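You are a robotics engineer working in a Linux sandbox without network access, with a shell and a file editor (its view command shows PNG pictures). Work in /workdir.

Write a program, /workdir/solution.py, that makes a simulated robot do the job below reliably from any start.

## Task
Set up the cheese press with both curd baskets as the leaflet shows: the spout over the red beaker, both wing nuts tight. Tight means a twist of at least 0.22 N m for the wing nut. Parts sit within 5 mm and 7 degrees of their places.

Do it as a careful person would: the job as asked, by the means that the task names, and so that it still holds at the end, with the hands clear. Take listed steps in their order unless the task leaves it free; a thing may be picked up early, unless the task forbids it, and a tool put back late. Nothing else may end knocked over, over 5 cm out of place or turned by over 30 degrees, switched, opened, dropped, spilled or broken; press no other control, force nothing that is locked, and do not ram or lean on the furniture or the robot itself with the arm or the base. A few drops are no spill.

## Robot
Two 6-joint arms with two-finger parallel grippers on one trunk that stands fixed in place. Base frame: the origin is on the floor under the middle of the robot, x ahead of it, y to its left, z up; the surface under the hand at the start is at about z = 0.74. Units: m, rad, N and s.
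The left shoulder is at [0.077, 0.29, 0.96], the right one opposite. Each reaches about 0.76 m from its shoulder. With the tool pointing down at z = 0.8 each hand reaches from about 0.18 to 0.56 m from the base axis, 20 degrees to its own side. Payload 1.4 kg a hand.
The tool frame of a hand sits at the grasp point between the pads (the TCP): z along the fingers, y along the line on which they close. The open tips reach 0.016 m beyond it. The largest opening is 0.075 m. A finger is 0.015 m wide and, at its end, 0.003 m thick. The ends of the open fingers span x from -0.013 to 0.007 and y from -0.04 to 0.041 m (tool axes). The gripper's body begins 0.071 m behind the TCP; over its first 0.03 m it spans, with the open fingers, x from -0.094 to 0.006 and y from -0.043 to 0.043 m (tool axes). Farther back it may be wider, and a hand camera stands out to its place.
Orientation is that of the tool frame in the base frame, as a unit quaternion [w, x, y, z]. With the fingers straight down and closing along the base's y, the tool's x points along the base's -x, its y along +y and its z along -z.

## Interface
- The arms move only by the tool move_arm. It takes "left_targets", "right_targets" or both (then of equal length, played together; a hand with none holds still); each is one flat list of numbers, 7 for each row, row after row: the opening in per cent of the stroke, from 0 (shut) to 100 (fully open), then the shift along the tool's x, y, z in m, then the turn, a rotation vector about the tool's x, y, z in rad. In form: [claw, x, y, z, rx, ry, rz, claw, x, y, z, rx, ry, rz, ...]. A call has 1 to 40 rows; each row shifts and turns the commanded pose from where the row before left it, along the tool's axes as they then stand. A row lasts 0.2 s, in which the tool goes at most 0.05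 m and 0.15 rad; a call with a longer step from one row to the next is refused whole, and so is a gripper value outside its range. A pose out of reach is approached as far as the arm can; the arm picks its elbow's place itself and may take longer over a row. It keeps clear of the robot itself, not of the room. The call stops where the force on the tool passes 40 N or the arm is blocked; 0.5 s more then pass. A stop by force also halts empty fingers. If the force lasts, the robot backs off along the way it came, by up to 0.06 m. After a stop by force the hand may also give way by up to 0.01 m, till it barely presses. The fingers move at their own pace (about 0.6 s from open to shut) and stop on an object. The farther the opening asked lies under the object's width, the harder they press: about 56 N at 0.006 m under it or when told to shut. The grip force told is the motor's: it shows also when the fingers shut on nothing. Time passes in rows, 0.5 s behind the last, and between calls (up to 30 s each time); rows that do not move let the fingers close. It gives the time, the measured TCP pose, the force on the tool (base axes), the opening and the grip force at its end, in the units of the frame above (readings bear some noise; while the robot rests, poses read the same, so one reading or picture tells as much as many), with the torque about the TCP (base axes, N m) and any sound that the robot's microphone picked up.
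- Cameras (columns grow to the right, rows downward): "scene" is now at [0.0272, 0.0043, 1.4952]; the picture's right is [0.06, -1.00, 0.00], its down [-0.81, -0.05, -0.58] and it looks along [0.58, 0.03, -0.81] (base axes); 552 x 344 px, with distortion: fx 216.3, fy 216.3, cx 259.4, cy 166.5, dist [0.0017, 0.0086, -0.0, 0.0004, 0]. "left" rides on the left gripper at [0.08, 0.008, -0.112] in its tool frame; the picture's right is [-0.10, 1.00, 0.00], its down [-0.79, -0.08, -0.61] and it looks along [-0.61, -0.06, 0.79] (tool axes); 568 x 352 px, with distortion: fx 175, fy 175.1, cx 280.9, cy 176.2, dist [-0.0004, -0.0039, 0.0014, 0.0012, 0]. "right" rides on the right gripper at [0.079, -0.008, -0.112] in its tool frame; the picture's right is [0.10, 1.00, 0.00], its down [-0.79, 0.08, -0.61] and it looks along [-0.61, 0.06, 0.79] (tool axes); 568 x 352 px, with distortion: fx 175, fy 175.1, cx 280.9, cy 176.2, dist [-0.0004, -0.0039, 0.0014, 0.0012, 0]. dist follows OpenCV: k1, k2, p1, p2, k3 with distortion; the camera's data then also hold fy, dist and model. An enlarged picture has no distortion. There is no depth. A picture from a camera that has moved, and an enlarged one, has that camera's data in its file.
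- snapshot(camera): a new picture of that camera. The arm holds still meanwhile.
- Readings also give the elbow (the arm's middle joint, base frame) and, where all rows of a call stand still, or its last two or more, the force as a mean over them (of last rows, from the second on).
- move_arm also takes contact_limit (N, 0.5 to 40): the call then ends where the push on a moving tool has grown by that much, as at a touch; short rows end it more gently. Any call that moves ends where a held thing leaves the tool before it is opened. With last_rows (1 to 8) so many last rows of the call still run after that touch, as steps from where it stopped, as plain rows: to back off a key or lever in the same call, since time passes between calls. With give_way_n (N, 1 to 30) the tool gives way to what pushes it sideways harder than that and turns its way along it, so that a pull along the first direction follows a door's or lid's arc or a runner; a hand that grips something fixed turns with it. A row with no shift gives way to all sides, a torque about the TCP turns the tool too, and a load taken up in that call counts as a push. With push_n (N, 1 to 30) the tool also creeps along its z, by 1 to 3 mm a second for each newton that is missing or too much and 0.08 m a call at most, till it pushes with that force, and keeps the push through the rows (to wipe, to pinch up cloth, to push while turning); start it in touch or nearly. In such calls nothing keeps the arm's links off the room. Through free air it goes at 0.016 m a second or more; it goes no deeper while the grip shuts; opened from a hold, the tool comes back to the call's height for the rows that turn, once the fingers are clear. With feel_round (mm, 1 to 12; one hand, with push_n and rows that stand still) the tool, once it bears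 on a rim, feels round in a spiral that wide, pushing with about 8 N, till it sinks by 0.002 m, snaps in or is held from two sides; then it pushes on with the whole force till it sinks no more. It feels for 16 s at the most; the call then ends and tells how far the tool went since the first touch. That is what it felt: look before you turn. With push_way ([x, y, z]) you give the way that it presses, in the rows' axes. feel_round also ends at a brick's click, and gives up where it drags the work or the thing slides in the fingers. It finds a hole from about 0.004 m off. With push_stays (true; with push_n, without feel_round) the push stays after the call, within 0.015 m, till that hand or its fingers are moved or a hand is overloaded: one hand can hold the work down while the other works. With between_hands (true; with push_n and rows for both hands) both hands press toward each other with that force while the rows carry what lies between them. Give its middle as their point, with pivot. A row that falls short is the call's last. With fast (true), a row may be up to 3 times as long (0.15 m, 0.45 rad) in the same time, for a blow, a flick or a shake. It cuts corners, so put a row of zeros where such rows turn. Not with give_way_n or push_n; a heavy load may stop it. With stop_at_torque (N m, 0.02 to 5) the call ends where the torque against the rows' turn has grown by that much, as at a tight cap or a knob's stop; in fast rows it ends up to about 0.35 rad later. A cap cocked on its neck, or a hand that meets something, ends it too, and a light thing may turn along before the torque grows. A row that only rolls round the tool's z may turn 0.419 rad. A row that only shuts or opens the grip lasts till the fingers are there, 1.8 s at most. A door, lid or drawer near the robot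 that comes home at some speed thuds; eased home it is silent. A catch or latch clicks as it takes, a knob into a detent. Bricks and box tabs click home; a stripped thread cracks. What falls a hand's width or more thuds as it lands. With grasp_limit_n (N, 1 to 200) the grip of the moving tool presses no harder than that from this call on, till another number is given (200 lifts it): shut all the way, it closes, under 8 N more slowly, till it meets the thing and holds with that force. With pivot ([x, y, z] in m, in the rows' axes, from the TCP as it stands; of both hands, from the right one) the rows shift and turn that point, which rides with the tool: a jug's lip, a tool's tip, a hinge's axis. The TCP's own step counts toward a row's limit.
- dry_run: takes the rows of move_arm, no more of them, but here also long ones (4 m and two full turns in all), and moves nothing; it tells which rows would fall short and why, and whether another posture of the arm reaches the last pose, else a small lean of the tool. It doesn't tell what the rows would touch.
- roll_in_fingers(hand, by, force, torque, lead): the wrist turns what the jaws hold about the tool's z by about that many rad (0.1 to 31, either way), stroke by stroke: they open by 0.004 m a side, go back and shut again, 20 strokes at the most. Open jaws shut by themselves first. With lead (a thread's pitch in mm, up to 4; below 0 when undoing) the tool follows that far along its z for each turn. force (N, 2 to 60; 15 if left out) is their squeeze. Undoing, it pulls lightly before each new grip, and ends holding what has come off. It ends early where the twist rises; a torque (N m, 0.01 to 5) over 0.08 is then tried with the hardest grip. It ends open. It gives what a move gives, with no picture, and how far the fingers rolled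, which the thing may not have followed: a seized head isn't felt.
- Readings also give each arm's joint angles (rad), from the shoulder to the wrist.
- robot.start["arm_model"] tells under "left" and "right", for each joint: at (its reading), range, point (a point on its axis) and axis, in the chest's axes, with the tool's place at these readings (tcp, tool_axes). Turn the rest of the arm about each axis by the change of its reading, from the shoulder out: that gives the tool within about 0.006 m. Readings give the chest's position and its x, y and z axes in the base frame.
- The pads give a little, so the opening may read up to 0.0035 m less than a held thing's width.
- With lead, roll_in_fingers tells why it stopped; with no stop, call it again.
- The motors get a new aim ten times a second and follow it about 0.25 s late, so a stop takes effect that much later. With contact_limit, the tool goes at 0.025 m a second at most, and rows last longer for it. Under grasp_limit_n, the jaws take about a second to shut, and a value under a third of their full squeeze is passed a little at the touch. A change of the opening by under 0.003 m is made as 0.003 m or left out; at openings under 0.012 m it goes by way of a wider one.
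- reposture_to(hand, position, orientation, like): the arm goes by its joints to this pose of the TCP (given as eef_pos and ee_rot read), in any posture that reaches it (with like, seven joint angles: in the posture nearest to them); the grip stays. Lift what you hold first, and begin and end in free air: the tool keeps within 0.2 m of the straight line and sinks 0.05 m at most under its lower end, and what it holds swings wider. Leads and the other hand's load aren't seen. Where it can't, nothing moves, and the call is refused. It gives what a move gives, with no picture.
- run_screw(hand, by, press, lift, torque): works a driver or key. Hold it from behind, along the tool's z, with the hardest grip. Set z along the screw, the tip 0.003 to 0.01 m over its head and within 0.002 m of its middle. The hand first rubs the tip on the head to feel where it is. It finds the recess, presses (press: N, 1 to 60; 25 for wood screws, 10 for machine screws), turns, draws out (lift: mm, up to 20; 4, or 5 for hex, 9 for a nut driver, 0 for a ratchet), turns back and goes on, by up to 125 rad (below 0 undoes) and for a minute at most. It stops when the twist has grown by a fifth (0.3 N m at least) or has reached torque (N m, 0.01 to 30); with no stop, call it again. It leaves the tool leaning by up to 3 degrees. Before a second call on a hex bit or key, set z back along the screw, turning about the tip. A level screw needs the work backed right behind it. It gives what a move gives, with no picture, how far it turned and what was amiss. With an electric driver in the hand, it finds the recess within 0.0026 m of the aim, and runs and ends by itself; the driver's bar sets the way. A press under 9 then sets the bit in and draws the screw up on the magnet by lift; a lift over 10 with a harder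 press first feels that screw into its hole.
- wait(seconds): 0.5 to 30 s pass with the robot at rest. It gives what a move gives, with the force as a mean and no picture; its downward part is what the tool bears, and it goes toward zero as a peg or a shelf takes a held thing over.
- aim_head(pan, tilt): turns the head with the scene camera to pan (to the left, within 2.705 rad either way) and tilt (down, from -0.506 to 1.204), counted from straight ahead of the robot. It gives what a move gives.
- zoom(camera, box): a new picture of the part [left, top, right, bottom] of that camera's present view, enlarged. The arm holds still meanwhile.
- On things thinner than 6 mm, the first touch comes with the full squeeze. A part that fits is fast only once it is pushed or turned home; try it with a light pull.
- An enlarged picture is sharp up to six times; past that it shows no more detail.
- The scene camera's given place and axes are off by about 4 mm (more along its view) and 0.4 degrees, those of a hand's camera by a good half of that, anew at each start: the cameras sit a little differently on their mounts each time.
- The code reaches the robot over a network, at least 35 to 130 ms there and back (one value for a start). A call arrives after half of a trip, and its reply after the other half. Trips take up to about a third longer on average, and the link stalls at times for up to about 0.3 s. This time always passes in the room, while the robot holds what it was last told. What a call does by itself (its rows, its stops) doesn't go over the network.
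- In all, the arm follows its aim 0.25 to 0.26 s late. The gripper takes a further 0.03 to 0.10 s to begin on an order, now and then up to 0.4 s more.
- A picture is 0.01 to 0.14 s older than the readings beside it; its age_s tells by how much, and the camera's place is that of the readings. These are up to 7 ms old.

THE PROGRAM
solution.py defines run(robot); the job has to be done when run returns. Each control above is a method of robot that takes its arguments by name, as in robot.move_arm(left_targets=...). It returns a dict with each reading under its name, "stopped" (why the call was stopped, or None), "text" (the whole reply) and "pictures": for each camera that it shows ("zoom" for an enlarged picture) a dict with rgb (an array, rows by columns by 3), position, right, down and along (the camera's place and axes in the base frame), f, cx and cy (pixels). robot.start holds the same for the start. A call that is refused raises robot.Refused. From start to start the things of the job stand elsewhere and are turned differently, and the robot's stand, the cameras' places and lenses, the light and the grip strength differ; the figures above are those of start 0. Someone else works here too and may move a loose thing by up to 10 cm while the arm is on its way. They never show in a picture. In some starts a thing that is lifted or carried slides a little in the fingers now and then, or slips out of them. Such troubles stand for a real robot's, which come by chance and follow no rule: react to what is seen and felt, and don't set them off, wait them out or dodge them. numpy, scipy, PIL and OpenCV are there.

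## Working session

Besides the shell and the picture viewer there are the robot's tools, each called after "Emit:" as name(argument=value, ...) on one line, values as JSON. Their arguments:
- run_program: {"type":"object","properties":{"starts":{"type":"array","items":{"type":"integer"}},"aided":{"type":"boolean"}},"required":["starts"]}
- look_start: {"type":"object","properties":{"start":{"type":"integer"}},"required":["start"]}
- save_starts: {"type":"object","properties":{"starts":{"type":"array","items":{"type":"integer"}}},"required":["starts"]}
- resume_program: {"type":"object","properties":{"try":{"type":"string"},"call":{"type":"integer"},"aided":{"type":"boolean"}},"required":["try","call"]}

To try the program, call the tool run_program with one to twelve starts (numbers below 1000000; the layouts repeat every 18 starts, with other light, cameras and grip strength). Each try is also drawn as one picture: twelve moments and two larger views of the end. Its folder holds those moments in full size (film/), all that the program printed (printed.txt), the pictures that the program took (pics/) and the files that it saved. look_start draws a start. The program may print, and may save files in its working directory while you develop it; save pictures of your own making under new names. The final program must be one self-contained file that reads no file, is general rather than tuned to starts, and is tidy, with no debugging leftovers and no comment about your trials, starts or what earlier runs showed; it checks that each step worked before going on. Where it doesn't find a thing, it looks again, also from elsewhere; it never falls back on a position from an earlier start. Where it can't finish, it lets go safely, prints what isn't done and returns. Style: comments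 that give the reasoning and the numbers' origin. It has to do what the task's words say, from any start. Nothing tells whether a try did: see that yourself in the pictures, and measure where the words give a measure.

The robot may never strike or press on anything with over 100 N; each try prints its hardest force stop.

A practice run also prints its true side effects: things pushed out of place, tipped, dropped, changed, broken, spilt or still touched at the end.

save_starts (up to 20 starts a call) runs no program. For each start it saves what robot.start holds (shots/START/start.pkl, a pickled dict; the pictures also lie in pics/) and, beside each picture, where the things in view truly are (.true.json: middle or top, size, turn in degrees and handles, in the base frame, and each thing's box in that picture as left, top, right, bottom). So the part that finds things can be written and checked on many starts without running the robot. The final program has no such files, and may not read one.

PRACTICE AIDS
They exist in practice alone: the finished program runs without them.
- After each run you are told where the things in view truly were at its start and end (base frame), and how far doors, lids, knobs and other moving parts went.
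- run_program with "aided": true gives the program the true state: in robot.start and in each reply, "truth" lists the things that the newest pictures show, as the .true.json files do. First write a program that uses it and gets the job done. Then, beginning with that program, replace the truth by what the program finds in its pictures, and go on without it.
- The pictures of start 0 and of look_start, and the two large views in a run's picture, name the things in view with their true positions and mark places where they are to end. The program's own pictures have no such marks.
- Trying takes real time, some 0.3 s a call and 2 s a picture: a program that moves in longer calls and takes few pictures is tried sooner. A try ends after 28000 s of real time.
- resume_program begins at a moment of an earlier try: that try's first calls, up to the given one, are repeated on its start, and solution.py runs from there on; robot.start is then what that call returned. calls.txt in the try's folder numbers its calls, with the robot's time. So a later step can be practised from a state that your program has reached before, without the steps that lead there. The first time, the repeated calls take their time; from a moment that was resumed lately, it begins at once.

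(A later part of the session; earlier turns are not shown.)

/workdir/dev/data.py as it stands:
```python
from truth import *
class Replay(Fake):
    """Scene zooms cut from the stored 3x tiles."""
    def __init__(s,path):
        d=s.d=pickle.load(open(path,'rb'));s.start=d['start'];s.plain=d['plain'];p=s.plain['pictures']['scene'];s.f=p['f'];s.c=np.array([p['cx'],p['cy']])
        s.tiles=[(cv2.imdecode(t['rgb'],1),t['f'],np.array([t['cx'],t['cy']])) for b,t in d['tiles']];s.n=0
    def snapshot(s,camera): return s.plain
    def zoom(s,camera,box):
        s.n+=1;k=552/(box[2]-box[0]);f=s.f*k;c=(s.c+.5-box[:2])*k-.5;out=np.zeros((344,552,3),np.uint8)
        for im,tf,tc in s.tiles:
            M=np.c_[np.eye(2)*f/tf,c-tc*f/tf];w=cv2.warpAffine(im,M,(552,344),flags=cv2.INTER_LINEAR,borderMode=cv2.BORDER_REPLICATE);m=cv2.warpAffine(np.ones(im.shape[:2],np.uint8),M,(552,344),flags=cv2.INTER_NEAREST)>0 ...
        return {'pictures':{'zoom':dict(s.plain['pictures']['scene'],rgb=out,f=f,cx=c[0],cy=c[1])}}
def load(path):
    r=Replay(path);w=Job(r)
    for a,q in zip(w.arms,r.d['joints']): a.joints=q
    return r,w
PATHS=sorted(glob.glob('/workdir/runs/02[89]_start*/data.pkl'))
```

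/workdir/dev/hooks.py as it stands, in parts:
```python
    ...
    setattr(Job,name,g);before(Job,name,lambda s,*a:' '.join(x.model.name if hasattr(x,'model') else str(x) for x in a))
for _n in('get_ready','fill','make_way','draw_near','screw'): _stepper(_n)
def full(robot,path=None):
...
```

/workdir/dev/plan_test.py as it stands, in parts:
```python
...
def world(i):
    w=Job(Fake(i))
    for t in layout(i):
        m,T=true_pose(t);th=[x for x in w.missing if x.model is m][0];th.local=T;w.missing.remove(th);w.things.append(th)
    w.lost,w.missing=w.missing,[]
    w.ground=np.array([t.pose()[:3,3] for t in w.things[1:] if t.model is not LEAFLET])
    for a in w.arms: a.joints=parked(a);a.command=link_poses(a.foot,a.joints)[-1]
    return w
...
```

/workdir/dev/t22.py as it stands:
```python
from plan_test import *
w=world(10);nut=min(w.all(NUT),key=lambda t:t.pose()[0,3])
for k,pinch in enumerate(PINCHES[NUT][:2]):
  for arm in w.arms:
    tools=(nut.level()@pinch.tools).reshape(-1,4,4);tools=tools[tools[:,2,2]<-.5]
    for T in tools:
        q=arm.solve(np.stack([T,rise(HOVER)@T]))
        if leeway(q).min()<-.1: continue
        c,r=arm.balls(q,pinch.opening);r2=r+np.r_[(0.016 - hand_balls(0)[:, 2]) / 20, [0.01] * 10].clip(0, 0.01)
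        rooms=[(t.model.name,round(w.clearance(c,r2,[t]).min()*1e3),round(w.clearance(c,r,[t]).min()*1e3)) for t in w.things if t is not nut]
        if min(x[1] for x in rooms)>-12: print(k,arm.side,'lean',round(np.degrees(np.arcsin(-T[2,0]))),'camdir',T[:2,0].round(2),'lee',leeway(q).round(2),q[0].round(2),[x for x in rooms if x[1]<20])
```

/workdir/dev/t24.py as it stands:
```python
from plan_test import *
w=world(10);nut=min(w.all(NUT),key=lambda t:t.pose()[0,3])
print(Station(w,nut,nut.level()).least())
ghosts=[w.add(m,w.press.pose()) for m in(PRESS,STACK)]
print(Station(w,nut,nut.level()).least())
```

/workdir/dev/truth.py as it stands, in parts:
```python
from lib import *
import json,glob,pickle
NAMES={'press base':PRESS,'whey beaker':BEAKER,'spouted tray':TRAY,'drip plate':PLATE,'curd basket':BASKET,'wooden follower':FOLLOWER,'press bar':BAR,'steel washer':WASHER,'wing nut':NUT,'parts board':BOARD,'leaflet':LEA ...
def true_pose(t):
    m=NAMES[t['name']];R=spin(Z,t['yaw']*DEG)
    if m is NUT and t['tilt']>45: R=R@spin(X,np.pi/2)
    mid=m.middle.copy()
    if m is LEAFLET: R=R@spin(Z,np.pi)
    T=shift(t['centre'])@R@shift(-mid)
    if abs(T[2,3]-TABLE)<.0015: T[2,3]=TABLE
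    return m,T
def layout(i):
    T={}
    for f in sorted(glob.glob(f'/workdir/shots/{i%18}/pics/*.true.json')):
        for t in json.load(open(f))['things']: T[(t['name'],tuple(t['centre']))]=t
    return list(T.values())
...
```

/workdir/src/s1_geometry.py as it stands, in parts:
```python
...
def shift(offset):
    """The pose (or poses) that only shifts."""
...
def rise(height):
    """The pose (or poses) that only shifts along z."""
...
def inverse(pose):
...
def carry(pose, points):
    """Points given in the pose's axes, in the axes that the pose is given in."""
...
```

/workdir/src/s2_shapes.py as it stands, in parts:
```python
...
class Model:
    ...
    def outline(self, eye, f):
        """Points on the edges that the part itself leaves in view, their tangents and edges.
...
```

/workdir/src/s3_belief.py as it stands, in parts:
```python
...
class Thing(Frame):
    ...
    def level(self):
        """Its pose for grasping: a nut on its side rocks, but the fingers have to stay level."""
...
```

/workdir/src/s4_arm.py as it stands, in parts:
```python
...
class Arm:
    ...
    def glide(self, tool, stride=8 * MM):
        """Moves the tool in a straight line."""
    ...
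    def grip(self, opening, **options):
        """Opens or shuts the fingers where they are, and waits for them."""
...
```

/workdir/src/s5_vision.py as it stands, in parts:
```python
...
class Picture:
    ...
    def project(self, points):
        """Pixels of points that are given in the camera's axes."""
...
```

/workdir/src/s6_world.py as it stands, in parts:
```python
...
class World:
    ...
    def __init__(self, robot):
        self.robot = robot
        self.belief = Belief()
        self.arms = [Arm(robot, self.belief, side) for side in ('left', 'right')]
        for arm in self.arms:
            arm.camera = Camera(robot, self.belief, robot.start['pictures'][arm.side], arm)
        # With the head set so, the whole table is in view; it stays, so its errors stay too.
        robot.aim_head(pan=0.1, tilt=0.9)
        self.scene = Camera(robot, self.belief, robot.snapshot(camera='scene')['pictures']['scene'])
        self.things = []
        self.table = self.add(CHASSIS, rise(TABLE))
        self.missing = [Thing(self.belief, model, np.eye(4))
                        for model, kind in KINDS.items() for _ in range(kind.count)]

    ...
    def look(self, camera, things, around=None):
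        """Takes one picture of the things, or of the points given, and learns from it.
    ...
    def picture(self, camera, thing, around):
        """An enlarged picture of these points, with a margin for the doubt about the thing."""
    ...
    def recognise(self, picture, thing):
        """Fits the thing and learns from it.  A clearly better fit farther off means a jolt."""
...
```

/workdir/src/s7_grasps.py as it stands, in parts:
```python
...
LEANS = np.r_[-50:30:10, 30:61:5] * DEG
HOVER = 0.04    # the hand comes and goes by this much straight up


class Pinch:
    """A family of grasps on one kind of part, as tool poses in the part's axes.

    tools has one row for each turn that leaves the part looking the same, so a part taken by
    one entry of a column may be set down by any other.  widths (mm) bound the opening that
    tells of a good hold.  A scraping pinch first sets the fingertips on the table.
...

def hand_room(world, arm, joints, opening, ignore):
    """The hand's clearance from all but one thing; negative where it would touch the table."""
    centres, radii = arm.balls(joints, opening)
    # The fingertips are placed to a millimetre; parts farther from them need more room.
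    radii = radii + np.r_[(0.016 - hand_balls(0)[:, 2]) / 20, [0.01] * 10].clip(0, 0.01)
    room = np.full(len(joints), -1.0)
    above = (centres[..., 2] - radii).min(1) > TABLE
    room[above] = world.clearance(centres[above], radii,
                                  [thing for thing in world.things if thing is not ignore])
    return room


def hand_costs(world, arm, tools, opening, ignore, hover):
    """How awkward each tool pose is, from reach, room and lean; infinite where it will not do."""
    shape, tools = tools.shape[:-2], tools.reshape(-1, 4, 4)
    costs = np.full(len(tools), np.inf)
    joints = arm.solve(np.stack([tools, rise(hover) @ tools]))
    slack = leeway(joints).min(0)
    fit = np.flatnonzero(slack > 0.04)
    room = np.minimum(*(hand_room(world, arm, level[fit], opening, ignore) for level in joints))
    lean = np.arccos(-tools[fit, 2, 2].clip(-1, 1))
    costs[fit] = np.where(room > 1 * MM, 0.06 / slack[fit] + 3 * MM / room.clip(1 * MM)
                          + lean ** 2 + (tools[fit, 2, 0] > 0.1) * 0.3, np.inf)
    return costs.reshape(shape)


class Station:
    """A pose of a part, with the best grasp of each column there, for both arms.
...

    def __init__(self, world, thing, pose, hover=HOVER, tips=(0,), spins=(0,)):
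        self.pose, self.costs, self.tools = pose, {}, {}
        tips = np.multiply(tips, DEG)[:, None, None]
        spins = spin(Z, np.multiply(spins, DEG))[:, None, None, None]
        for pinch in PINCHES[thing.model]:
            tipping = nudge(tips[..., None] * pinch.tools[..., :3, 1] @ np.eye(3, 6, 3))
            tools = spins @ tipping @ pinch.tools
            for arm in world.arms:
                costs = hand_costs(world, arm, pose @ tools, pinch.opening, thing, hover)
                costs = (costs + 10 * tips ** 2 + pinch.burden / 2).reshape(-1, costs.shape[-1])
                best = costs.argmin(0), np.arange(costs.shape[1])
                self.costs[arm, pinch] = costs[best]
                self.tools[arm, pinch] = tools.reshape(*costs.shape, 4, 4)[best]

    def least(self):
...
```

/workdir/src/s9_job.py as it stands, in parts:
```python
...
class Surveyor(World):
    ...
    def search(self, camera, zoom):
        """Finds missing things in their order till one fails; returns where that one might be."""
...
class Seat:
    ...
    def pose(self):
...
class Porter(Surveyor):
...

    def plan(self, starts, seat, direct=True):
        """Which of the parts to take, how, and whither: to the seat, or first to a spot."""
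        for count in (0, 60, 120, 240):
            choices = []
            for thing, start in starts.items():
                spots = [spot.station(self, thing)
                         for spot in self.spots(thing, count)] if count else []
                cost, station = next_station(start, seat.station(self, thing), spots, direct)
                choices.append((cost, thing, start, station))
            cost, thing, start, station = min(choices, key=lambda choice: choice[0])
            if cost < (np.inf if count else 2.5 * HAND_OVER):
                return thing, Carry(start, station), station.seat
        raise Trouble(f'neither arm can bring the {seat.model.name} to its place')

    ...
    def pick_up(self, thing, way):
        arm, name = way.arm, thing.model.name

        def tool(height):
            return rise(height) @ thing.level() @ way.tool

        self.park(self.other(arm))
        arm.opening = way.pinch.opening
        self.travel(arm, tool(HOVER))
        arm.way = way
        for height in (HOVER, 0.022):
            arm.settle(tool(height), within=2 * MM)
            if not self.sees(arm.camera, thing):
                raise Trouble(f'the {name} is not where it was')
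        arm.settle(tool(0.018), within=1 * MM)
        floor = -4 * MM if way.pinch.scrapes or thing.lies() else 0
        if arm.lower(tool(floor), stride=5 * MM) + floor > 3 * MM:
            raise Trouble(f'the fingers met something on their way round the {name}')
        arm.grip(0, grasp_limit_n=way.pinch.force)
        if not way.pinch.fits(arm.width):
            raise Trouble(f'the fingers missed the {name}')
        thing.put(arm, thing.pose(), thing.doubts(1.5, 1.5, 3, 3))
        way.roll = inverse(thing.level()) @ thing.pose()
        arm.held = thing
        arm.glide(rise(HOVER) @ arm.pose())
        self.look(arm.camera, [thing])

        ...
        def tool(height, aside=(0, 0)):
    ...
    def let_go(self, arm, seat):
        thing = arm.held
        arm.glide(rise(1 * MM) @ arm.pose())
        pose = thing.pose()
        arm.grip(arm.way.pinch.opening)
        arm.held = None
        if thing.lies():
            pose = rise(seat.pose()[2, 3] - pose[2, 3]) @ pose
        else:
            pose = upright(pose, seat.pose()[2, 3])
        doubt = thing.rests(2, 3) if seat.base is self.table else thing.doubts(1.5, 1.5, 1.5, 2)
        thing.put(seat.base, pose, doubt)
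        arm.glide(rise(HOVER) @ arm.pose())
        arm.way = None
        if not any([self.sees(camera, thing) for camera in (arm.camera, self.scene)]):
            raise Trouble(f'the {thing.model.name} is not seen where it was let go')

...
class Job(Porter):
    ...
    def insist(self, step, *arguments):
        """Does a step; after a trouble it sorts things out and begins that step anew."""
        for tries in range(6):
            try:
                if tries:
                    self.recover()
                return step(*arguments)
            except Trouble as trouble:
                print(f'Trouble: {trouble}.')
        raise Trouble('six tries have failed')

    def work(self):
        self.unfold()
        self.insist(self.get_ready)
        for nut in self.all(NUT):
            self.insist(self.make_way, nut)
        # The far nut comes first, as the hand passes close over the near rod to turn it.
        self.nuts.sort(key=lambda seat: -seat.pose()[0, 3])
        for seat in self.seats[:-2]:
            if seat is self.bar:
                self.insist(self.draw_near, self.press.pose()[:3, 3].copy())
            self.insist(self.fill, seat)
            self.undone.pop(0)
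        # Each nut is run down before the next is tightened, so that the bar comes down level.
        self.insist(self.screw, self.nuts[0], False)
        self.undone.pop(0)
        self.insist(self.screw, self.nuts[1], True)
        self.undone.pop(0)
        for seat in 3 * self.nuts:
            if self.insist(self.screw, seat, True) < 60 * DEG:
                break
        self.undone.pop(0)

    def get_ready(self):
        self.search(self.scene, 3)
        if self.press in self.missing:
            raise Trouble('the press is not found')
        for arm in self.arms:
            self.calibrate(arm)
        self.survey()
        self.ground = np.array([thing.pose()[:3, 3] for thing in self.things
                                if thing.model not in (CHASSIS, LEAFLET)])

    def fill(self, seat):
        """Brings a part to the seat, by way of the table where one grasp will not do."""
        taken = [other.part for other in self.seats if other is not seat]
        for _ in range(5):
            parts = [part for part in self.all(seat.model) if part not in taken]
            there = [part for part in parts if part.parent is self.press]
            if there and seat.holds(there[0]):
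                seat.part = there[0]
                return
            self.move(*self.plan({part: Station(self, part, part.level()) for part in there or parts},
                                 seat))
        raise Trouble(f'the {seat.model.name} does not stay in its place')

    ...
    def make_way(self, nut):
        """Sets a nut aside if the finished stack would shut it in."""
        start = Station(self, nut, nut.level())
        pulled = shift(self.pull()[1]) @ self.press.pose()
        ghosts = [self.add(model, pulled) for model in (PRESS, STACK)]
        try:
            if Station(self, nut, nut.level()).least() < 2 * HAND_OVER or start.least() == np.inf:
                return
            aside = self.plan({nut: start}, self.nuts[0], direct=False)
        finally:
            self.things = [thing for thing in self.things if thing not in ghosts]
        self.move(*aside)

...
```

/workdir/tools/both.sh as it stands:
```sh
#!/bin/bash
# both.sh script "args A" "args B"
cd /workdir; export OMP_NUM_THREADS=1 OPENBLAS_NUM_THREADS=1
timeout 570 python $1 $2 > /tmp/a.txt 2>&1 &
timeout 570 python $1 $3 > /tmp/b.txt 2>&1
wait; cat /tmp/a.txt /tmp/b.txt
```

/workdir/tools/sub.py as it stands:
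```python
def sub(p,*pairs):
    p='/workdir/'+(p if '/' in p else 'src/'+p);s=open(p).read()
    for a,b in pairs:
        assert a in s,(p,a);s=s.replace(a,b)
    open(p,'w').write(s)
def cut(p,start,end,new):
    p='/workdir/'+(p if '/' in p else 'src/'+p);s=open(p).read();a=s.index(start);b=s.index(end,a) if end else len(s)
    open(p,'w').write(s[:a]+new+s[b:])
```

```bash
cd /workdir; rm -f view/*; cat > dev/t25.py <<'E'
from data import *
import sys
ims=[]
for p in PATHS:
    r,w=load(p);c0=w.scene.pose();ar=carry(w.table.pose(),w.outline(w.scene,w.table)[0][0]);pic=w.picture(w.scene,w.table,ar);f=w.fit(pic,w.table)
    g=gap(f.expected,f.pose);w.recognise(pic,w.table);d=w.scene.pose()@inverse(c0)
    print(p[-11:-9],round(f.score,2),len(f.points),(gap(c0,w.scene.pose())*[1e3,1e3,1e3,57,57,57]).round(1),(w.table.pose()-rise(TABLE))[:3].round(3).ravel(),r.start['chest axes'][0])
    im=pic.rgb.copy()
    for T,c in((f.expected,(255,0,255)),(f.pose,(0,255,0))):
        for u in pic.project(carry(T,f.points))[::5]: cv2.circle(im,tuple(u.round().astype(int)),1,c,-1)
    ims.append(im[100:250])
cv2.imwrite('/workdir/view/a.png',np.vstack([np.hstack(ims[i:i+2]) for i in(0,2,4,6)])[...,::-1])
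E
cd dev; python t25.py
```

```text
18 0.82 304 [ 0.   2.1 -0.4 -0.2  0.1  0.1] [0. 0. 0. 0. 0. 0. 0. 0. 0. 0. 0. 0.] [1.0, 0.0, 0.0]
19 0.85 300 [-0.4  0.9 -0.6 -0.1 -0.   0.1] [0. 0. 0. 0. 0. 0. 0. 0. 0. 0. 0. 0.] [1.0, 0.0, 0.0]
20 0.82 304 [-2.9  2.8  2.6 -0.2 -0.1  0.7] [0. 0. 0. 0. 0. 0. 0. 0. 0. 0. 0. 0.] [1.0, 0.0004, 0.0]
23 0.97 300 [ 0.5  2.  -2.4 -0.3 -0.  -0.2] [0. 0. 0. 0. 0. 0. 0. 0. 0. 0. 0. 0.] [1.0, 0.0, 0.0]
26 0.86 304 [-1.6  1.8 -5.9 -0.3  0.1  0.6] [0. 0. 0. 0. 0. 0. 0. 0. 0. 0. 0. 0.] [1.0, 0.0004, 0.0]
28 0.81 304 [-2.5  1.2 -4.2 -0.2 -0.4 -0.1] [0. 0. 0. 0. 0. 0. 0. 0. 0. 0. 0. 0.] [1.0, 0.0004, 0.0]
31 0.97 304 [ 0.4  0.8 -2.9 -0.1 -0.  -0.2] [0. 0. 0. 0. 0. 0. 0. 0. 0. 0. 0. 0.] [1.0, 0.0, 0.0]
32 0.79 300 [-0.4  2.1  3.9 -0.1 -0.1 -0.1] [0. 0. 0. 0. 0. 0. 0. 0. 0. 0. 0. 0.] [1.0, 0.0004, 0.0]
35 0.76 304 [ 1.  -2.7  7.   0.4  0.  -0.2] [0. 0. 0. 0. 0. 0. 0. 0. 0. 0. 0. 0.] [1.0, 0.0, 0.0]
```

View /workdir/view/a.png

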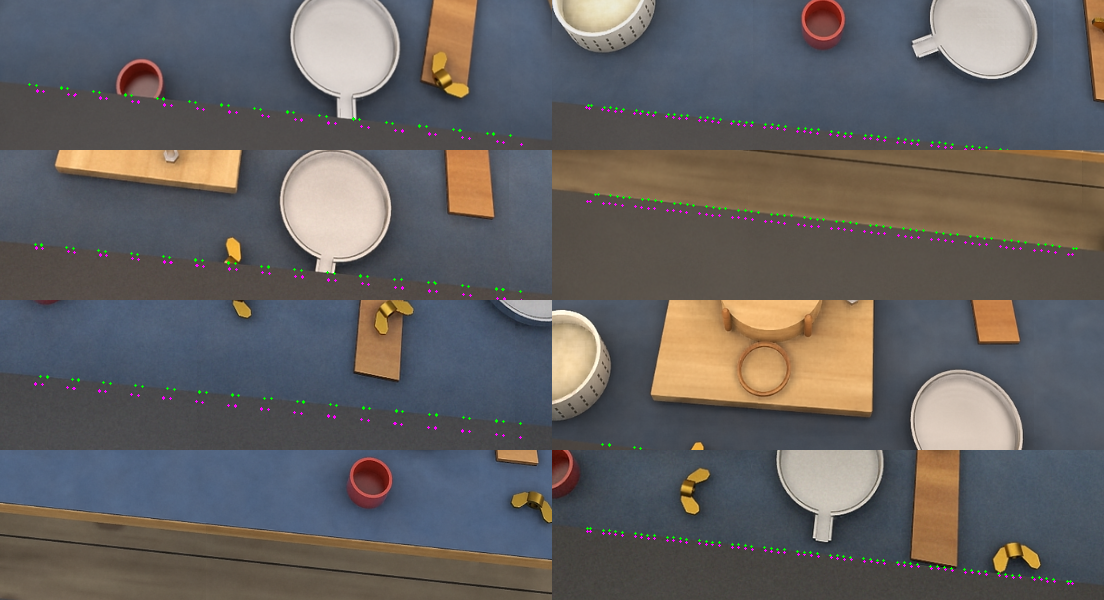

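```bash
cd /workdir; python - <<'E'
import sys;sys.path.insert(0,'/workdir/tools')
from sub import *
sub('s7_grasps.py',("HOVER = 0.04    # the hand comes and goes by this much straight up\n",'''HOVER = 0.04    # the hand comes and goes by this much straight up


def aloft(tool, height):
    """The tool raised; right at the shoulder plate it also comes forward, clear of its edge."""
    forward = max(height - 0.02, 0) * (tool[..., 0, 3] < 0.195)
    return rise(height) @ shift(np.multiply.outer(forward, [1, 0, 0])) @ tool
'''),("np.stack([tools, rise(hover) @ tools])","np.stack([tools, aloft(tools, hover)])"),
("                costs = (costs + 10 * tips ** 2 + pinch.burden / 2).reshape(-1, costs.shape[-1])\n",
"""                # After a trouble, chance has a say, so that the same grasp is not tried forever.
                whim = world.troubles * (RANDOM.random() + RANDOM.random(costs.shape[-1]) / 2) / 2
                costs = (costs + 10 * tips ** 2 + pinch.burden / 2 + whim).reshape(-1, len(whim))
"""))
sub('s6_world.py',("        self.things = []\n","        self.things, self.troubles = [], 0\n"))
sub('s9_job.py',("return rise(height) @ thing.level() @ way.tool","return aloft(thing.level() @ way.tool, height)"),
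("        arm.held = thing\n        arm.glide(rise(HOVER) @ arm.pose())","        arm.held = thing\n        arm.glide(aloft(arm.pose(), HOVER))"),
("                        arm.grip(arm.way.pinch.opening)\n                    arm.glide(rise(HOVER) @ arm.pose())","                        arm.grip(arm.way.pinch.opening)\n                    arm.glide(aloft(arm.pose(), HOVER))"),
("        for tries in range(6):\n            try:\n                if tries:","        for self.troubles in range(6):\n            try:\n                if self.troubles:"),
("    def get_ready(self):\n","    def get_ready(self):\n        self.look(self.scene, [self.table])\n"))
E
tools/both.sh dev/plan_test.py "2" "10"; cd dev; /usr/bin/time -v python - <<'E' 2>&1 | grep -E "Maximum res|MB"
from data import *
import resource
print('MB',resource.getrusage(0).ru_maxrss//1024)
r,w=load(PATHS[1]);w.search(w.scene,3);print('MB',resource.getrusage(0).ru_maxrss//1024)
E
python - <<'E'
from data import *
import resource
print('MB',resource.getrusage(0).ru_maxrss//1024)
r,w=load(PATHS[1]);w.search(w.scene,3);print('MB',resource.getrusage(0).ru_maxrss//1024)
E
free -m
```

```text
2 win:r0/3.5/40>-50 win:l1/2.6/-20>-20+l0/2.2/-35>55 sw l170 sw l170 7s
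10 win:FAIL sw r170 14s
MB 88
MB 356
               total        used        free      shared  buff/cache   available
Mem:            3984         360        3434          13         417        3623
Swap:              0           0           0
```

```bash
cd /workdir/dev; sed -i 's/rise(HOVER)@T/aloft(T,HOVER)/' t22.py; python t22.py; python t24.py
```

```text
0 left lean 0 camdir [-0.91  0.42] lee [0.67 0.77] [-0.91  0.39  0.81 -1.2  -0.    0.47] [('chassis', -8, -4), ('press', 8, 9)]
0 left lean -5 camdir [-0.9   0.42] lee [0.75 0.84] [-0.88  0.45  0.73 -1.1  -0.04  0.45] [('chassis', -3, 0), ('press', 6, 8)]
0 left lean -10 camdir [-0.89  0.42] lee [0.83 0.79] [-0.86  0.52  0.65 -1.01 -0.07  0.42] [('chassis', 0, 3), ('press', 6, 7)]
0 left lean -15 camdir [-0.88  0.41] lee [0.88 0.71] [-0.85  0.58  0.57 -0.92 -0.1   0.4 ] [('chassis', 3, 6), ('press', 0, 7)]
0 left lean -20 camdir [-0.85  0.4 ] lee [0.79 0.62] [-0.83  0.66  0.49 -0.82 -0.13  0.37] [('chassis', 5, 7), ('press', -10, 0)]
0 right lean 0 camdir [-0.91  0.42] lee [0.45 0.49] [ 1.18  0.83 -0.   -0.83  0.   -1.61] [('chassis', -8, -4), ('press', 8, 9)]
0 right lean -5 camdir [-0.9   0.42] lee [0.48 0.52] [ 1.14  0.84  0.   -0.84  0.09 -1.58] [('chassis', -3, 0), ('press', 6, 8)]
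0 right lean -10 camdir [-0.89  0.42] lee [0.51 0.55] [ 1.11  0.85  0.   -0.85  0.17 -1.55] [('chassis', 0, 3), ('press', 2, 7)]
0 right lean -15 camdir [-0.88  0.41] lee [0.54 0.59] [ 1.08  0.87 -0.   -0.85  0.26 -1.52] [('chassis', 3, 6), ('press', -6, 4)]
0 right lean -20 camdir [-0.85  0.4 ] lee [0.58 0.62] [ 1.05  0.89 -0.01 -0.85  0.35 -1.48] [('chassis', 5, 7), ('press', -11, -1)]
inf
inf
```

```bash
cd /workdir; python - <<'E'
import sys;sys.path.insert(0,'/workdir/tools')
from sub import *
sub('s7_grasps.py',("max(height - 0.02, 0) * (tool","max(height - 0.02, 0) / 2 * (tool"),
("def hand_room(world, arm, joints, opening, ignore):","def hand_room(world, arm, joints, opening, ignore, caution):"),
("radii + np.r_[(0.016","radii + caution * np.r_[(0.016"),
("def hand_costs(world, arm, tools, opening, ignore, hover):","def hand_costs(world, arm, tools, opening, ignore, hover, caution=1):"),
("    room = np.minimum(*(hand_room(world, arm, level[fit], opening, ignore) for level in joints))","    room = np.minimum(*(hand_room(world, arm, level[fit], opening, ignore, caution)\n                        for level in joints))"),
("hover=HOVER, tips=(0,), spins=(0,)):","hover=HOVER, caution=1, tips=(0,), spins=(0,)):"),
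("pinch.opening, thing, hover)","pinch.opening, thing, hover, caution)"))
sub('s9_job.py',("    def plan(self, starts","""    def station(self, thing):
        \"\"\"Where the thing is now.  If no grasp has the usual room, one with less has to do.\"\"\"
        for caution in (1, 0.6, 0.3):
            station = Station(self, thing, thing.level(), caution=caution)
            if station.least() < np.inf:
                break
        return station

    def plan(self, starts"""),
("        start = Station(self, nut, nut.level())\n","        start = self.station(nut)\n"),
("""{part: Station(self, part, part.level()) for part in there or parts},
                                 seat))""","{part: self.station(part) for part in there or parts}, seat))"),
("""        for nut in self.all(NUT):
            self.insist(self.make_way, nut)
        # The far""","        # The far"),
("""        for seat in self.seats[:-2]:
""","""        for seat in self.seats[:-2]:
            for nut in self.all(NUT):
                self.insist(self.make_way, nut)
"""))
sub('dev/hooks.py',("for _n in('get_ready','fill','make_way',","for _n in('get_ready','fill',"))
E
tools/both.sh dev/plan_test.py "2" "10"
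```

```text
2 win:r0/3.5/40>-50 win:l1/2.6/-20>-20+l0/2.2/-35>55 sw l170 sw l170 7s
10 ASIDE:l0/2.3/-15>-15 sw r170 sw l170 8s
```

Emit:
run_program(starts=[0,2,3,7,8,10,13,17], aided=true)

```text
start 0: the program ran to its end; ended at 293 s after 318 calls; force stops 0; side effects: none; picture: runs/031_start0/film.png
truly, at the start (base frame, m): press base middle [0.414, 0.154, 0.851], turned 92.0 degrees; whey beaker middle [0.192, 0.127, 0.756], turned -53.0 degrees; spouted tray middle [0.247, -0.07, 0.749], turned -87.0 degrees; drip plate middle [0.447, -0.055, 0.752], turned -87.0 degrees; curd basket middle [0.268, 0.376, 0.766], turned 147.0 degrees; wooden follower middle [0.269, 0.523, 0.756], turned 83.0 degrees; curd basket middle [0.433, 0.396, 0.766], turned 158.0 degrees; wooden follower middle [0.464, 0.53, 0.756], turned 156.0 degrees; press bar middle [0.336, -0.303, 0.749], turned 12.0 degrees; steel washer middle [0.341, -0.194, 0.757], turned -102.0 degrees; steel washer middle [0.387, -0.204, 0.757], turned -102.0 degrees; wing nut middle [0.536, -0.1, 0.748], turned 101.0 degrees; wing nut middle [0.232, -0.17, 0.756], turned 33.0 degrees; parts board middle [0.317, -0.188, 0.748], turned -102.0 degrees
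truly, at the end (base frame, m): press base middle [0.414, 0.154, 0.851], turned 92.0 degrees; whey beaker middle [0.192, 0.127, 0.756], turned -53.0 degrees; spouted tray middle [0.247, -0.07, 0.749], turned -87.0 degrees; drip plate middle [0.447, -0.055, 0.752], turned -87.0 degrees; curd basket middle [0.268, 0.376, 0.766], turned 147.0 degrees; wooden follower middle [0.269, 0.523, 0.756], turned 83.0 degrees; curd basket middle [0.433, 0.396, 0.766], turned 158.0 degrees; wooden follower middle [0.464, 0.53, 0.756], turned 156.0 degrees; press bar middle [0.336, -0.303, 0.749], turned 12.0 degrees; steel washer middle [0.341, -0.194, 0.757], turned -102.0 degrees; steel washer middle [0.387, -0.204, 0.757], turned -102.0 degrees; wing nut middle [0.536, -0.1, 0.748], turned 101.0 degrees; wing nut middle [0.232, -0.17, 0.756], turned 33.0 degrees
Trouble: the beaker is not where it was.
Trouble: the beaker is not where it was.
Trouble: the beaker is not where it was.
Trouble: the beaker is not where it was.
Trouble: the beaker is not where it was.
Trouble: the beaker is not where it was.
Given up: six tries have failed.
Not done: the beaker is not in place; the tray is not in place; the basket is not in place; the follower is not in place; the drip plate is not in place; the basket is not in place; the follower is not in place; the bar is not in place; the washer is not in place; the washer is not in place; the wing nut is not in place; the wing nut is not in place; the wing nuts are not tight.

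start 2: the program ran to its end; ended at 1804 s after 2106 calls; force stops 0; side effects: curd nut is still touched; picture: runs/031_start2/film.png
truly, at the start (base frame, m): press base middle [0.368, 0.137, 0.851], turned 178.0 degrees; whey beaker middle [0.335, 0.47, 0.756], turned 92.0 degrees; spouted tray middle [0.239, -0.052, 0.749], turned -98.0 degrees; drip plate middle [0.421, -0.04, 0.752], turned -86.0 degrees; curd basket middle [0.361, 0.315, 0.766], turned 88.0 degrees; wooden follower middle [0.247, 0.615, 0.756], turned -179.0 degrees; curd basket middle [0.464, 0.475, 0.766], turned -121.0 degrees; wooden follower middle [0.514, 0.318, 0.756], turned -112.0 degrees; press bar middle [0.424, -0.355, 0.749], turned 6.0 degrees; steel washer middle [0.373, -0.194, 0.757], turned -92.0 degrees; steel washer middle [0.42, -0.196, 0.757], turned -92.0 degrees; wing nut middle [0.187, 0.05, 0.748], turned 147.0 degrees; wing nut middle [0.591, -0.121, 0.748], turned -75.0 degrees; parts board middle [0.348, -0.193, 0.748], turned -92.0 degrees
truly, at the end (base frame, m): press base middle [0.368, 0.137, 0.851], turned 178.0 degrees; whey beaker middle [0.37, 0.196, 0.779], turned 51.0 degrees; spouted tray middle [0.367, 0.125, 0.807], turned 178.0 degrees; drip plate middle [0.368, 0.113, 0.867], turned -101.0 degrees; curd basket middle [0.367, 0.113, 0.828], turned 72.0 degrees; wooden follower middle [0.367, 0.114, 0.846], turned 60.0 degrees; curd basket middle [0.367, 0.113, 0.892], turned -156.0 degrees; wooden follower middle [0.367, 0.113, 0.91], turned 156.0 degrees; press bar middle [0.368, 0.113, 0.935], turned -1.0 degrees; steel washer middle [0.455, 0.111, 0.944], turned -51.0 degrees; steel washer middle [0.279,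 0.115, 0.946], turned -13.0 degrees; wing nut middle [0.338, 0.37, 0.755], turned -93.0 degrees; wing nut middle [0.455, 0.11, 0.957], turned -80.0 degrees; leaflet middle [0.706, 0.181, 0.873], turned -93.0 degrees
Trouble: the wing nut does not go into its place.
Trouble: the wing nut does not go into its place.
Trouble: the wing nut does not go into its place.
Trouble: the wing nut does not go into its place.
Trouble: the wing nut does not go into its place.
Trouble: the wing nut does not go into its place.
Given up: six tries have failed.
Not done: the wing nut is not in place; the wing nuts are not tight.

start 3: the program ran to its end; ended at 2104 s after 2685 calls; force stops 0; side effects: none; picture: runs/031_start3/film.png
truly, at the start (base frame, m): press base middle [0.505, 0.175, 0.851], turned 90.0 degrees; whey beaker middle [0.309, 0.169, 0.756], turned -13.0 degrees; spouted tray middle [0.344, -0.066, 0.749], turned -85.0 degrees; drip plate middle [0.575, -0.041, 0.752], turned -128.0 degrees; curd basket middle [0.325, 0.278, 0.766], turned 147.0 degrees; wooden follower middle [0.311, 0.425, 0.756], turned 173.0 degrees; curd basket middle [0.46, 0.368, 0.766], turned -91.0 degrees; wooden follower middle [0.51, 0.545, 0.756], turned -16.0 degrees; press bar middle [0.433, -0.304, 0.749], turned -157.0 degrees; steel washer middle [0.456, -0.187, 0.757], turned -99.0 degrees; steel washer middle [0.502, -0.194, 0.757], turned -99.0 degrees; wing nut middle [0.298, -0.193, 0.748], turned -86.0 degrees; wing nut middle [0.607, -0.166, 0.748], turned -25.0 degrees; parts board middle [0.431, -0.183, 0.748], turned -99.0 degrees
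truly, at the end (base frame, m): press base middle [0.531, 0.18, 0.851], turned 90.0 degrees; whey beaker middle [0.592, 0.18, 0.779], turned -133.0 degrees; spouted tray middle [0.519, 0.18, 0.807], turned 90.0 degrees; drip plate middle [0.514, 0.183, 0.867], turned -65.0 degrees; curd basket middle [0.511, 0.181, 0.828], turned 8.0 degrees; wooden follower middle [0.513, 0.181, 0.846], turned -113.0 degrees; curd basket middle [0.46, 0.368, 0.766], turned -91.0 degrees; wooden follower middle [0.51, 0.545, 0.756], turned -16.0 degrees; press bar middle [0.433, -0.304, 0.749], turned -157.0 degrees; steel washer middle [0.456, -0.187, 0.757], turned -99.0 degrees; steel washer middle [0.502, -0.194, 0.757], turned -99.0 degrees; wing nut middle [0.322, -0.183, 0.748], turned 35.0 degrees; wing nut middle [0.607, -0.166, 0.748], turned -25.0 degrees
Trouble: the beaker is not where it was.
Trouble: the beaker is not where it was.
Trouble: the left arm was stopped in row 14 (left hand): the arm was blocked; the commanded pose is now the measured one.
Trouble: the drip plate does not stay in its place.
Trouble: the drip plate does not stay in its place.
Trouble: the drip plate does not go into its place.
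Trouble: the drip plate does not go into its place.
Trouble: the drip plate does not go into its place.
Trouble: the drip plate does not stay in its place.
Given up: six tries have failed.
Not done: the drip plate is not in place; the basket is not in place; the follower is not in place; the bar is not in place; the washer is not in place; the washer is not in place; the wing nut is not in place; the wing nut is not in place; the wing nuts are not tight.

start 7: the program ran to its end; ended at 889 s after 899 calls; force stops 0; side effects: none; picture: runs/031_start7/film.png
truly, at the start (base frame, m): press base middle [0.526, 0.05, 0.851], turned -90.0 degrees; whey beaker middle [0.341, 0.142, 0.756], turned 155.0 degrees; spouted tray middle [0.42, -0.151, 0.749], turned -86.0 degrees; drip plate middle [0.647, -0.155, 0.752], turned 84.0 degrees; curd basket middle [0.385, 0.316, 0.766], turned 2.0 degrees; wooden follower middle [0.382, 0.474, 0.756], turned -30.0 degrees; curd basket middle [0.596, 0.243, 0.766], turned -159.0 degrees; wooden follower middle [0.623, 0.407, 0.756], turned 83.0 degrees; press bar middle [0.493, -0.438, 0.749], turned -62.0 degrees; steel washer middle [0.468, -0.254, 0.757], turned -89.0 degrees; steel washer middle [0.515, -0.253, 0.757], turned -89.0 degrees; wing nut middle [0.545, -0.126, 0.748], turned 120.0 degrees; wing nut middle [0.352, -0.35, 0.748], turned 38.0 degrees; parts board middle [0.443, -0.255, 0.748], turned -89.0 degrees
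truly, at the end (base frame, m): press base middle [0.511, 0.037, 0.851], turned -99.0 degrees; whey beaker middle [0.452, 0.046, 0.779], turned -135.0 degrees; spouted tray middle [0.524, 0.035, 0.807], turned -99.0 degrees; drip plate middle [0.536, 0.031, 0.867], turned 96.0 degrees; curd basket middle [0.535, 0.033, 0.828], turned -116.0 degrees; wooden follower middle [0.536, 0.032, 0.846], turned -39.0 degrees; curd basket middle [0.535, 0.033, 0.892], turned -147.0 degrees; wooden follower middle [0.536, 0.033, 0.91], turned 34.0 degrees; press bar middle [0.534, 0.033, 0.937], turned 81.0 degrees; steel washer middle [0.468, -0.254, 0.757], turned -89.0 degrees; steel washer middle [0.548, 0.12, 0.939], turned 20.0 degrees; wing nut middle [0.545, -0.126, 0.748], turned 120.0 degrees; wing nut middle [0.352, -0.35, 0.748], turned 38.0 degrees
Trouble: the fingers missed the washer.
Trouble: neither arm can bring the washer to its place.
Trouble: neither arm can bring the washer to its place.
Trouble: neither arm can bring the washer to its place.
Trouble: neither arm can bring the washer to its place.
Trouble: neither arm can bring the washer to its place.
Given up: six tries have failed.
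Not done: the washer is not in place; the washer is not in place; the wing nut is not in place; the wing nut is not in place; the wing nuts are not tight.

start 8: the program ran to its end; ended at 5564 s after 4547 calls; force stops 0; side effects: none; picture: runs/031_start8/film.png
truly, at the start (base frame, m): press base middle [0.446, 0.204, 0.851], turned -79.0 degrees; whey beaker middle [0.279, 0.246, 0.756], turned 130.0 degrees; spouted tray middle [0.407, 0.002, 0.749], turned -85.0 degrees; drip plate middle [0.334, -0.265, 0.752], turned -83.0 degrees; curd basket middle [0.336, 0.471, 0.766], turned 155.0 degrees; wooden follower middle [0.32, 0.655, 0.756], turned -40.0 degrees; curd basket middle [0.52, 0.421, 0.766], turned 3.0 degrees; wooden follower middle [0.617, 0.556, 0.756], turned -119.0 degrees; press bar middle [0.506, -0.235, 0.749], turned -103.0 degrees; steel washer middle [0.336, -0.113, 0.757], turned -96.0 degrees; steel washer middle [0.383, -0.117, 0.757], turned -96.0 degrees; wing nut middle [0.274, -0.116, 0.756], turned -51.0 degrees; wing nut middle [0.283, 0.035, 0.748], turned -9.0 degrees; parts board middle [0.311, -0.11, 0.748], turned -96.0 degrees
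truly, at the end (base frame, m): press base middle [0.422, 0.202, 0.851], turned -92.0 degrees; whey beaker middle [0.362, 0.205, 0.779], turned -153.0 degrees; spouted tray middle [0.436, 0.201, 0.807], turned -92.0 degrees; drip plate middle [0.447, 0.205, 0.867], turned -31.0 degrees; curd basket middle [0.445, 0.203, 0.828], turned 55.0 degrees; wooden follower middle [0.446, 0.204, 0.846], turned -102.0 degrees; curd basket middle [0.447, 0.204, 0.892], turned -50.0 degrees; wooden follower middle [0.447, 0.206, 0.91], turned -150.0 degrees; press bar middle [0.447, 0.201, 0.936], turned 88.0 degrees; steel washer middle [0.45, 0.288, 0.952], turned -42.0 degrees; steel washer middle [0.444, 0.112, 0.94], turned -68.0 degrees; wing nut middle [0.276, -0.118, 0.756], turned -51.0 degrees; wing nut middle [0.443, 0.113, 0.953], turned 109.0 degrees
Trouble: the wing nut does not come down.
Trouble: the wing nut is not seen on its rod.
Trouble: the wing nut does not come down.
Trouble: the wing nut does not come down.
Trouble: the wing nut does not come down.
Trouble: the wing nut does not come down.
Given up: six tries have failed.
Not done: the wing nut is not in place; the wing nut is not in place; the wing nuts are not tight.

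start 10: the program ran to its end; ended at 476 s after 529 calls; force stops 0; side effects: none; picture: runs/031_start10/film.png
truly, at the start (base frame, m): press base middle [0.331, 0.072, 0.851], turned -88.0 degrees; whey beaker middle [0.506, 0.132, 0.756], turned -121.0 degrees; spouted tray middle [0.229, -0.134, 0.749], turned -105.0 degrees; drip plate middle [0.536, -0.047, 0.752], turned -83.0 degrees; curd basket middle [0.253, 0.281, 0.766], turned 4.0 degrees; wooden follower middle [0.288, 0.457, 0.756], turned -136.0 degrees; curd basket middle [0.471, 0.31, 0.766], turned 65.0 degrees; wooden follower middle [0.526, 0.464, 0.756], turned 173.0 degrees; press bar middle [0.404, -0.439, 0.749], turned 138.0 degrees; steel washer middle [0.452, -0.165, 0.757], turned -84.0 degrees; steel washer middle [0.498, -0.16, 0.757], turned -84.0 degrees; wing nut middle [0.18, 0.112, 0.748], turned 65.0 degrees; wing nut middle [0.431, -0.292, 0.748], turned 162.0 degrees; parts board middle [0.427, -0.168, 0.748], turned -84.0 degrees; leaflet middle [0.725, 0.17, 0.873], turned -86.0 degrees
truly, at the end (base frame, m): press base middle [0.331, 0.065, 0.851], turned -89.0 degrees; whey beaker middle [0.506, 0.132, 0.756], turned -121.0 degrees; spouted tray middle [0.229, -0.134, 0.749], turned -105.0 degrees; drip plate middle [0.536, -0.047, 0.752], turned -83.0 degrees; curd basket middle [0.253, 0.281, 0.766], turned 4.0 degrees; wooden follower middle [0.288, 0.457, 0.756], turned -136.0 degrees; curd basket middle [0.469, 0.323, 0.766], turned 66.0 degrees; wooden follower middle [0.526, 0.464, 0.756], turned 173.0 degrees; press bar middle [0.404, -0.439, 0.749], turned 138.0 degrees; steel washer middle [0.452, -0.165, 0.757], turned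 -84.0 degrees; steel washer middle [0.498, -0.16, 0.757], turned -84.0 degrees; wing nut middle [0.18, 0.112, 0.748], turned 65.0 degrees; wing nut middle [0.431, -0.292, 0.748], turned 162.0 degrees
Trouble: the fingers met something on their way round the wing nut.
Trouble: the fingers met something on their way round the wing nut.
Trouble: the wing nut is not where it was.
Trouble: the fingers met something on their way round the wing nut.
Trouble: the fingers met something on their way round the wing nut.
Trouble: the fingers met something on their way round the wing nut.
Given up: six tries have failed.
Not done: the beaker is not in place; the tray is not in place; the basket is not in place; the follower is not in place; the drip plate is not in place; the basket is not in place; the follower is not in place; the bar is not in place; the washer is not in place; the washer is not in place; the wing nut is not in place; the wing nut is not in place; the wing nuts are not tight.

start 13: the program ran to its end; ended at 1298 s after 1541 calls; force stops 0; side effects: none; picture: runs/031_start13/film.png
truly, at the start (base frame, m): press base middle [0.535, 0.074, 0.851], turned 0.0 degrees; whey beaker middle [0.336, -0.101, 0.756], turned 20.0 degrees; spouted tray middle [0.455, -0.156, 0.749], turned 102.0 degrees; drip plate middle [0.682, -0.137, 0.752], turned 129.0 degrees; curd basket middle [0.412, 0.261, 0.766], turned 156.0 degrees; wooden follower middle [0.42, 0.398, 0.756], turned 160.0 degrees; curd basket middle [0.683, 0.291, 0.766], turned -97.0 degrees; wooden follower middle [0.664, 0.454, 0.756], turned 7.0 degrees; press bar middle [0.447, -0.475, 0.749], turned 176.0 degrees; steel washer middle [0.502, -0.269, 0.757],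 turned -91.0 degrees; steel washer middle [0.549, -0.27, 0.757], turned -91.0 degrees; wing nut middle [0.68, -0.313, 0.748], turned 103.0 degrees; wing nut middle [0.333, -0.276, 0.748], turned -112.0 degrees; parts board middle [0.477, -0.269, 0.748], turned -91.0 degrees
truly, at the end (base frame, m): press base middle [0.499, 0.076, 0.851], turned -6.0 degrees; whey beaker middle [0.492, 0.017, 0.779], turned -15.0 degrees; spouted tray middle [0.501, 0.089, 0.807], turned -7.0 degrees; drip plate middle [0.502, 0.098, 0.867], turned 154.0 degrees; curd basket middle [0.502, 0.099, 0.828], turned 146.0 degrees; wooden follower middle [0.503, 0.098, 0.846], turned 163.0 degrees; curd basket middle [0.503, 0.097, 0.892], turned -136.0 degrees; wooden follower middle [0.502, 0.098, 0.91], turned -30.0 degrees; press bar middle [0.501, 0.1, 0.935], turned 174.0 degrees; steel washer middle [0.589, 0.091, 0.945], turned 11.0 degrees; steel washer middle [0.414, 0.109, 0.945], turned -103.0 degrees; wing nut middle [0.452, -0.374, 0.748], turned -57.0 degrees; wing nut middle [0.699, 0.256, 0.747], turned 146.0 degrees; parts board middle [0.477, -0.269, 0.748], turned -91.0 degrees
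Trouble: the right arm was stopped in row 1 (right hand): the held thing left the tool; the commanded pose is now the measured one.
Trouble: the fingers met something on their way round the wing nut.
Trouble: the wing nut does not go into its place.
Trouble: the wing nut does not go into its place.
Trouble: the wing nut does not go into its place.
Trouble: the wing nut does not go into its place.
Given up: six tries have failed.
Not done: the wing nut is not in place; the wing nut is not in place; the wing nuts are not tight.

start 17: the program ran to its end; ended at 484 s after 536 calls; force stops 0; side effects: none; picture: runs/031_start17/film.png
truly, at the start (base frame, m): press base middle [0.372, 0.165, 0.851], turned -91.0 degrees; whey beaker middle [0.212, 0.256, 0.756], turned 18.0 degrees; spouted tray middle [0.281, -0.057, 0.749], turned -76.0 degrees; drip plate middle [0.492, -0.051, 0.752], turned -100.0 degrees; curd basket middle [0.264, 0.377, 0.766], turned -151.0 degrees; wooden follower middle [0.278, 0.542, 0.756], turned -35.0 degrees; curd basket middle [0.418, 0.379, 0.766], turned -79.0 degrees; wooden follower middle [0.468, 0.573, 0.756], turned 8.0 degrees; press bar middle [0.373, -0.363, 0.749], turned 133.0 degrees; steel washer middle [0.37, -0.168, 0.757], turned -90.0 degrees; steel washer middle [0.417, -0.168, 0.757], turned -90.0 degrees; wing nut middle [0.192, -0.221, 0.748], turned 149.0 degrees; wing nut middle [0.33, -0.22, 0.748], turned 13.0 degrees; parts board middle [0.345, -0.168, 0.748], turned -90.0 degrees; leaflet middle [0.73, 0.116, 0.873], turned -83.0 degrees
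truly, at the end (base frame, m): press base middle [0.372, 0.165, 0.851], turned -91.0 degrees; whey beaker middle [0.198, 0.257, 0.756], turned 13.0 degrees; spouted tray middle [0.281, -0.057, 0.749], turned -76.0 degrees; drip plate middle [0.492, -0.051, 0.752], turned -100.0 degrees; curd basket middle [0.264, 0.377, 0.766], turned -151.0 degrees; wooden follower middle [0.278, 0.542, 0.756], turned -35.0 degrees; curd basket middle [0.418, 0.379, 0.766], turned -79.0 degrees; wooden follower middle [0.468, 0.573, 0.756], turned 8.0 degrees; press bar middle [0.373, -0.363, 0.749], turned 133.0 degrees; steel washer middle [0.37, -0.168, 0.757], turned -90.0 degrees; steel washer middle [0.417, -0.168, 0.757], turned -90.0 degrees; wing nut middle [0.192, -0.221, 0.748], turned 149.0 degrees; wing nut middle [0.33, -0.22, 0.748], turned 13.0 degrees
Trouble: the fingers missed the beaker.
Trouble: the fingers missed the beaker.
Trouble: the fingers missed the beaker.
Trouble: the fingers missed the beaker.
Trouble: the fingers missed the beaker.
Trouble: the fingers missed the beaker.
Given up: six tries have failed.
Not done: the beaker is not in place; the tray is not in place; the basket is not in place; the follower is not in place; the drip plate is not in place; the basket is not in place; the follower is not in place; the bar is not in place; the washer is not in place; the washer is not in place; the wing nut is not in place; the wing nut is not in place; the wing nuts are not tight.
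```

```bash
cd /workdir; for s in 0 2 3 7 8 10 13 17; do tail -1 runs/031_start$s/log.txt; done; cat > tools/lg.sh <<'E'
#!/bin/bash
# lg.sh run from to [pattern]  -> log lines between calls
awk -v a=$2 -v b=$3 '{n=substr($0,2,4)+0; if(n>=a&&n<=b) print}' /workdir/runs/$1/log.txt | grep -E "${4:-.}" | sed -E 's/^\[ *([0-9]+) +[0-9]+s +[0-9]+\]/\1/; s/ +/ /g; s/\[ /[/g' | cut -c1-${W:-170}
E
chmod +x tools/lg.sh; tools/lg.sh 031_start0 0 175 | grep -v "find scene" | tail -42
```

```text
[ 318   293s  303] END cpu 48 MB 701
[2106  1804s 2401] END cpu 97 MB 512
[2685  2104s 2345] END cpu 117 MB 648
[ 899   800s  980] END cpu 180 MB 1783
[4547  5564s 9647] END cpu 244 MB 363
[ 529   476s  440] END cpu 77 MB 492
[1541  1298s 1395] END cpu 82 MB 512
[ 536   484s  394] END cpu 44 MB 542
127 travel left to [0.198 0.143 0.815] q [-0.75 0.11 0.85 -1. -0.04 0.84]
128 settle left miss [0.2 -1.4 -1.6] 0.22
128 !! TROUBLE the beaker is not where it was @ pick_up:214 < move:198
128 >> recover 
128 >> clear_hands 
129 grip left 60.0 -> 60.1 0.1N
131 travel left to [0.083 0.608 1.063] q [1.51 -0. -0.09 -0.31 0. -0.01]
132 fit scene press n=483 sc=0.80 d=[0. -0. -0.1] [-0. -0. -0.] chi=0.5 sig=[0.2 0.3 0.5]
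133 fit scene basket n=265 sc=0.85 d=[-0.3 -0.5 0.9] [0.1 -0. 0. ] chi=1.4 sig=[0.3 0.4 0.7]
134 fit scene basket n=243 sc=0.86 d=[-0.2 -0.1 0.3] [-0. -0. 0.] chi=1.1 sig=[0.4 0.4 0.7]
135 fit scene tray n=252 sc=0.83 d=[6.4 3.1 1.1] [0.1 -0.7 -0.2] chi=4.2 sig=[1.9 2.1 0.7]
136 fit scene drip plate n=227 sc=0.91 d=[0.3 -0. -0.4] [0. 0.1 0. ] chi=1.2 sig=[0.4 0.1 0.6]
137 fit scene bar n=224 sc=0.97 d=[0.1 -0.2 -0.2] [-0.2 -0. 0. ] chi=0.8 sig=[0.3 0.4 0.8]
138 fit scene follower n=144 sc=0.84 d=[-0.2 -0.5 0.8] [0.2 -0. 0. ] chi=1.3 sig=[0.3 0.5 0.8]
139 fit scene follower n=132 sc=0.80 d=[0.1 0. 0.1] [0.1 0. 0. ] chi=1.2 sig=[0.5 0.6 0.8]
140 fit scene parts board n=230 sc=0.78 d=[0.1 0.1 -0.2] [0.1 0.1 -0.1] chi=1.0 sig=[0.2 0.4 0.7]
140 >> lose beaker
141 fit scene washer n=38 sc=0.97 d=[-0.1 -0. 0. ] [-0. -0. -0.] chi=0.4 sig=[0.3 0.2 0.7]
142 fit scene washer n=38 sc=0.95 d=[-0. 0. 0.] [-0. -0. -0.] chi=0.1 sig=[0.4 0.2 0.7]
143 fit scene wing nut n=69 sc=0.72 d=[0. -0. -0.1] [-0.2 0.1 -0. ] chi=0.3 sig=[0.2 0.8 0.3]
144 fit scene wing nut n=69 sc=0.72 d=[-0. -0. 0.] [-0.1 0.1 -0.1] chi=0.2 sig=[0.3 0.7 0.5]
144 >> survey 
154 >> peek beaker
155 travel left to [0.217 0.061 0.878] q [-0.81 0.69 -0.07 -0.19 -0.26 0.68]
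162 find left beaker [0.191 0.139 0.74 ] tilt 1 | est-true [-0.7 11.9 0.4] true [0.192, 0.127, 0.756] tilt 0 yaw -53.0
162 >> fill beaker
162 CHECKPOINT cp0162 call 162
162 >> move beaker [0.191 0.139 0.74 ] left pinch 0 cost 1.1 lean -1>-1 to press [0.471 0.171 0.761]
163 travel left to [0.198 0.137 0.812] q [-0.77 0.14 0.82 -1. -0.05 0.84]
165 settle left miss [1. 0.6 0.5] 0.32
165 !! TROUBLE the beaker is not where it was @ pick_up:214 < move:198
165 >> recover 
165 >> clear_hands 
166 grip left 60.0 -> 60.1 0.0N
168 travel left to [0.085 0.611 1.065] q [1.5 0. -0.1 -0.31 -0. -0.01]
169 fit scene press n=489 sc=0.80 d=[0. -0. -0.1] [-0. -0. -0.] chi=0.6 sig=[0.1 0.2 0.3]
170 fit scene basket n=265 sc=0.84 d=[-0.2 -0.3 0.6] [0. -0. 0.] chi=1.1 sig=[0.2 0.3 0.6]
171 fit scene basket n=244 sc=0.86 d=[-0.1 -0. 0.1] [-0. 0. 0.] chi=0.7 sig=[0.3 0.3 0.6]
172 fit scene tray n=258 sc=0.82 d=[-0.2 0.2 1. ] [-0. -0.2 0. ] chi=2.2 sig=[0.1 0.2 0.6]
173 fit scene drip plate n=227 sc=0.91 d=[0.2 -0. -0.3] [0. 0.1 0. ] chi=0.9 sig=[0.3 0.1 0.6]
174 fit scene bar n=224 sc=0.96 d=[0.1 -0.1 -0.1] [-0.2 -0.1 0. ] chi=0.7 sig=[0.2 0.3 0.7]
175 fit scene follower n=144 sc=0.85 d=[-0.2 -0.4 0.6] [0.1 -0. 0. ] chi=1.0 sig=[0.2 0.5 0.7]
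```

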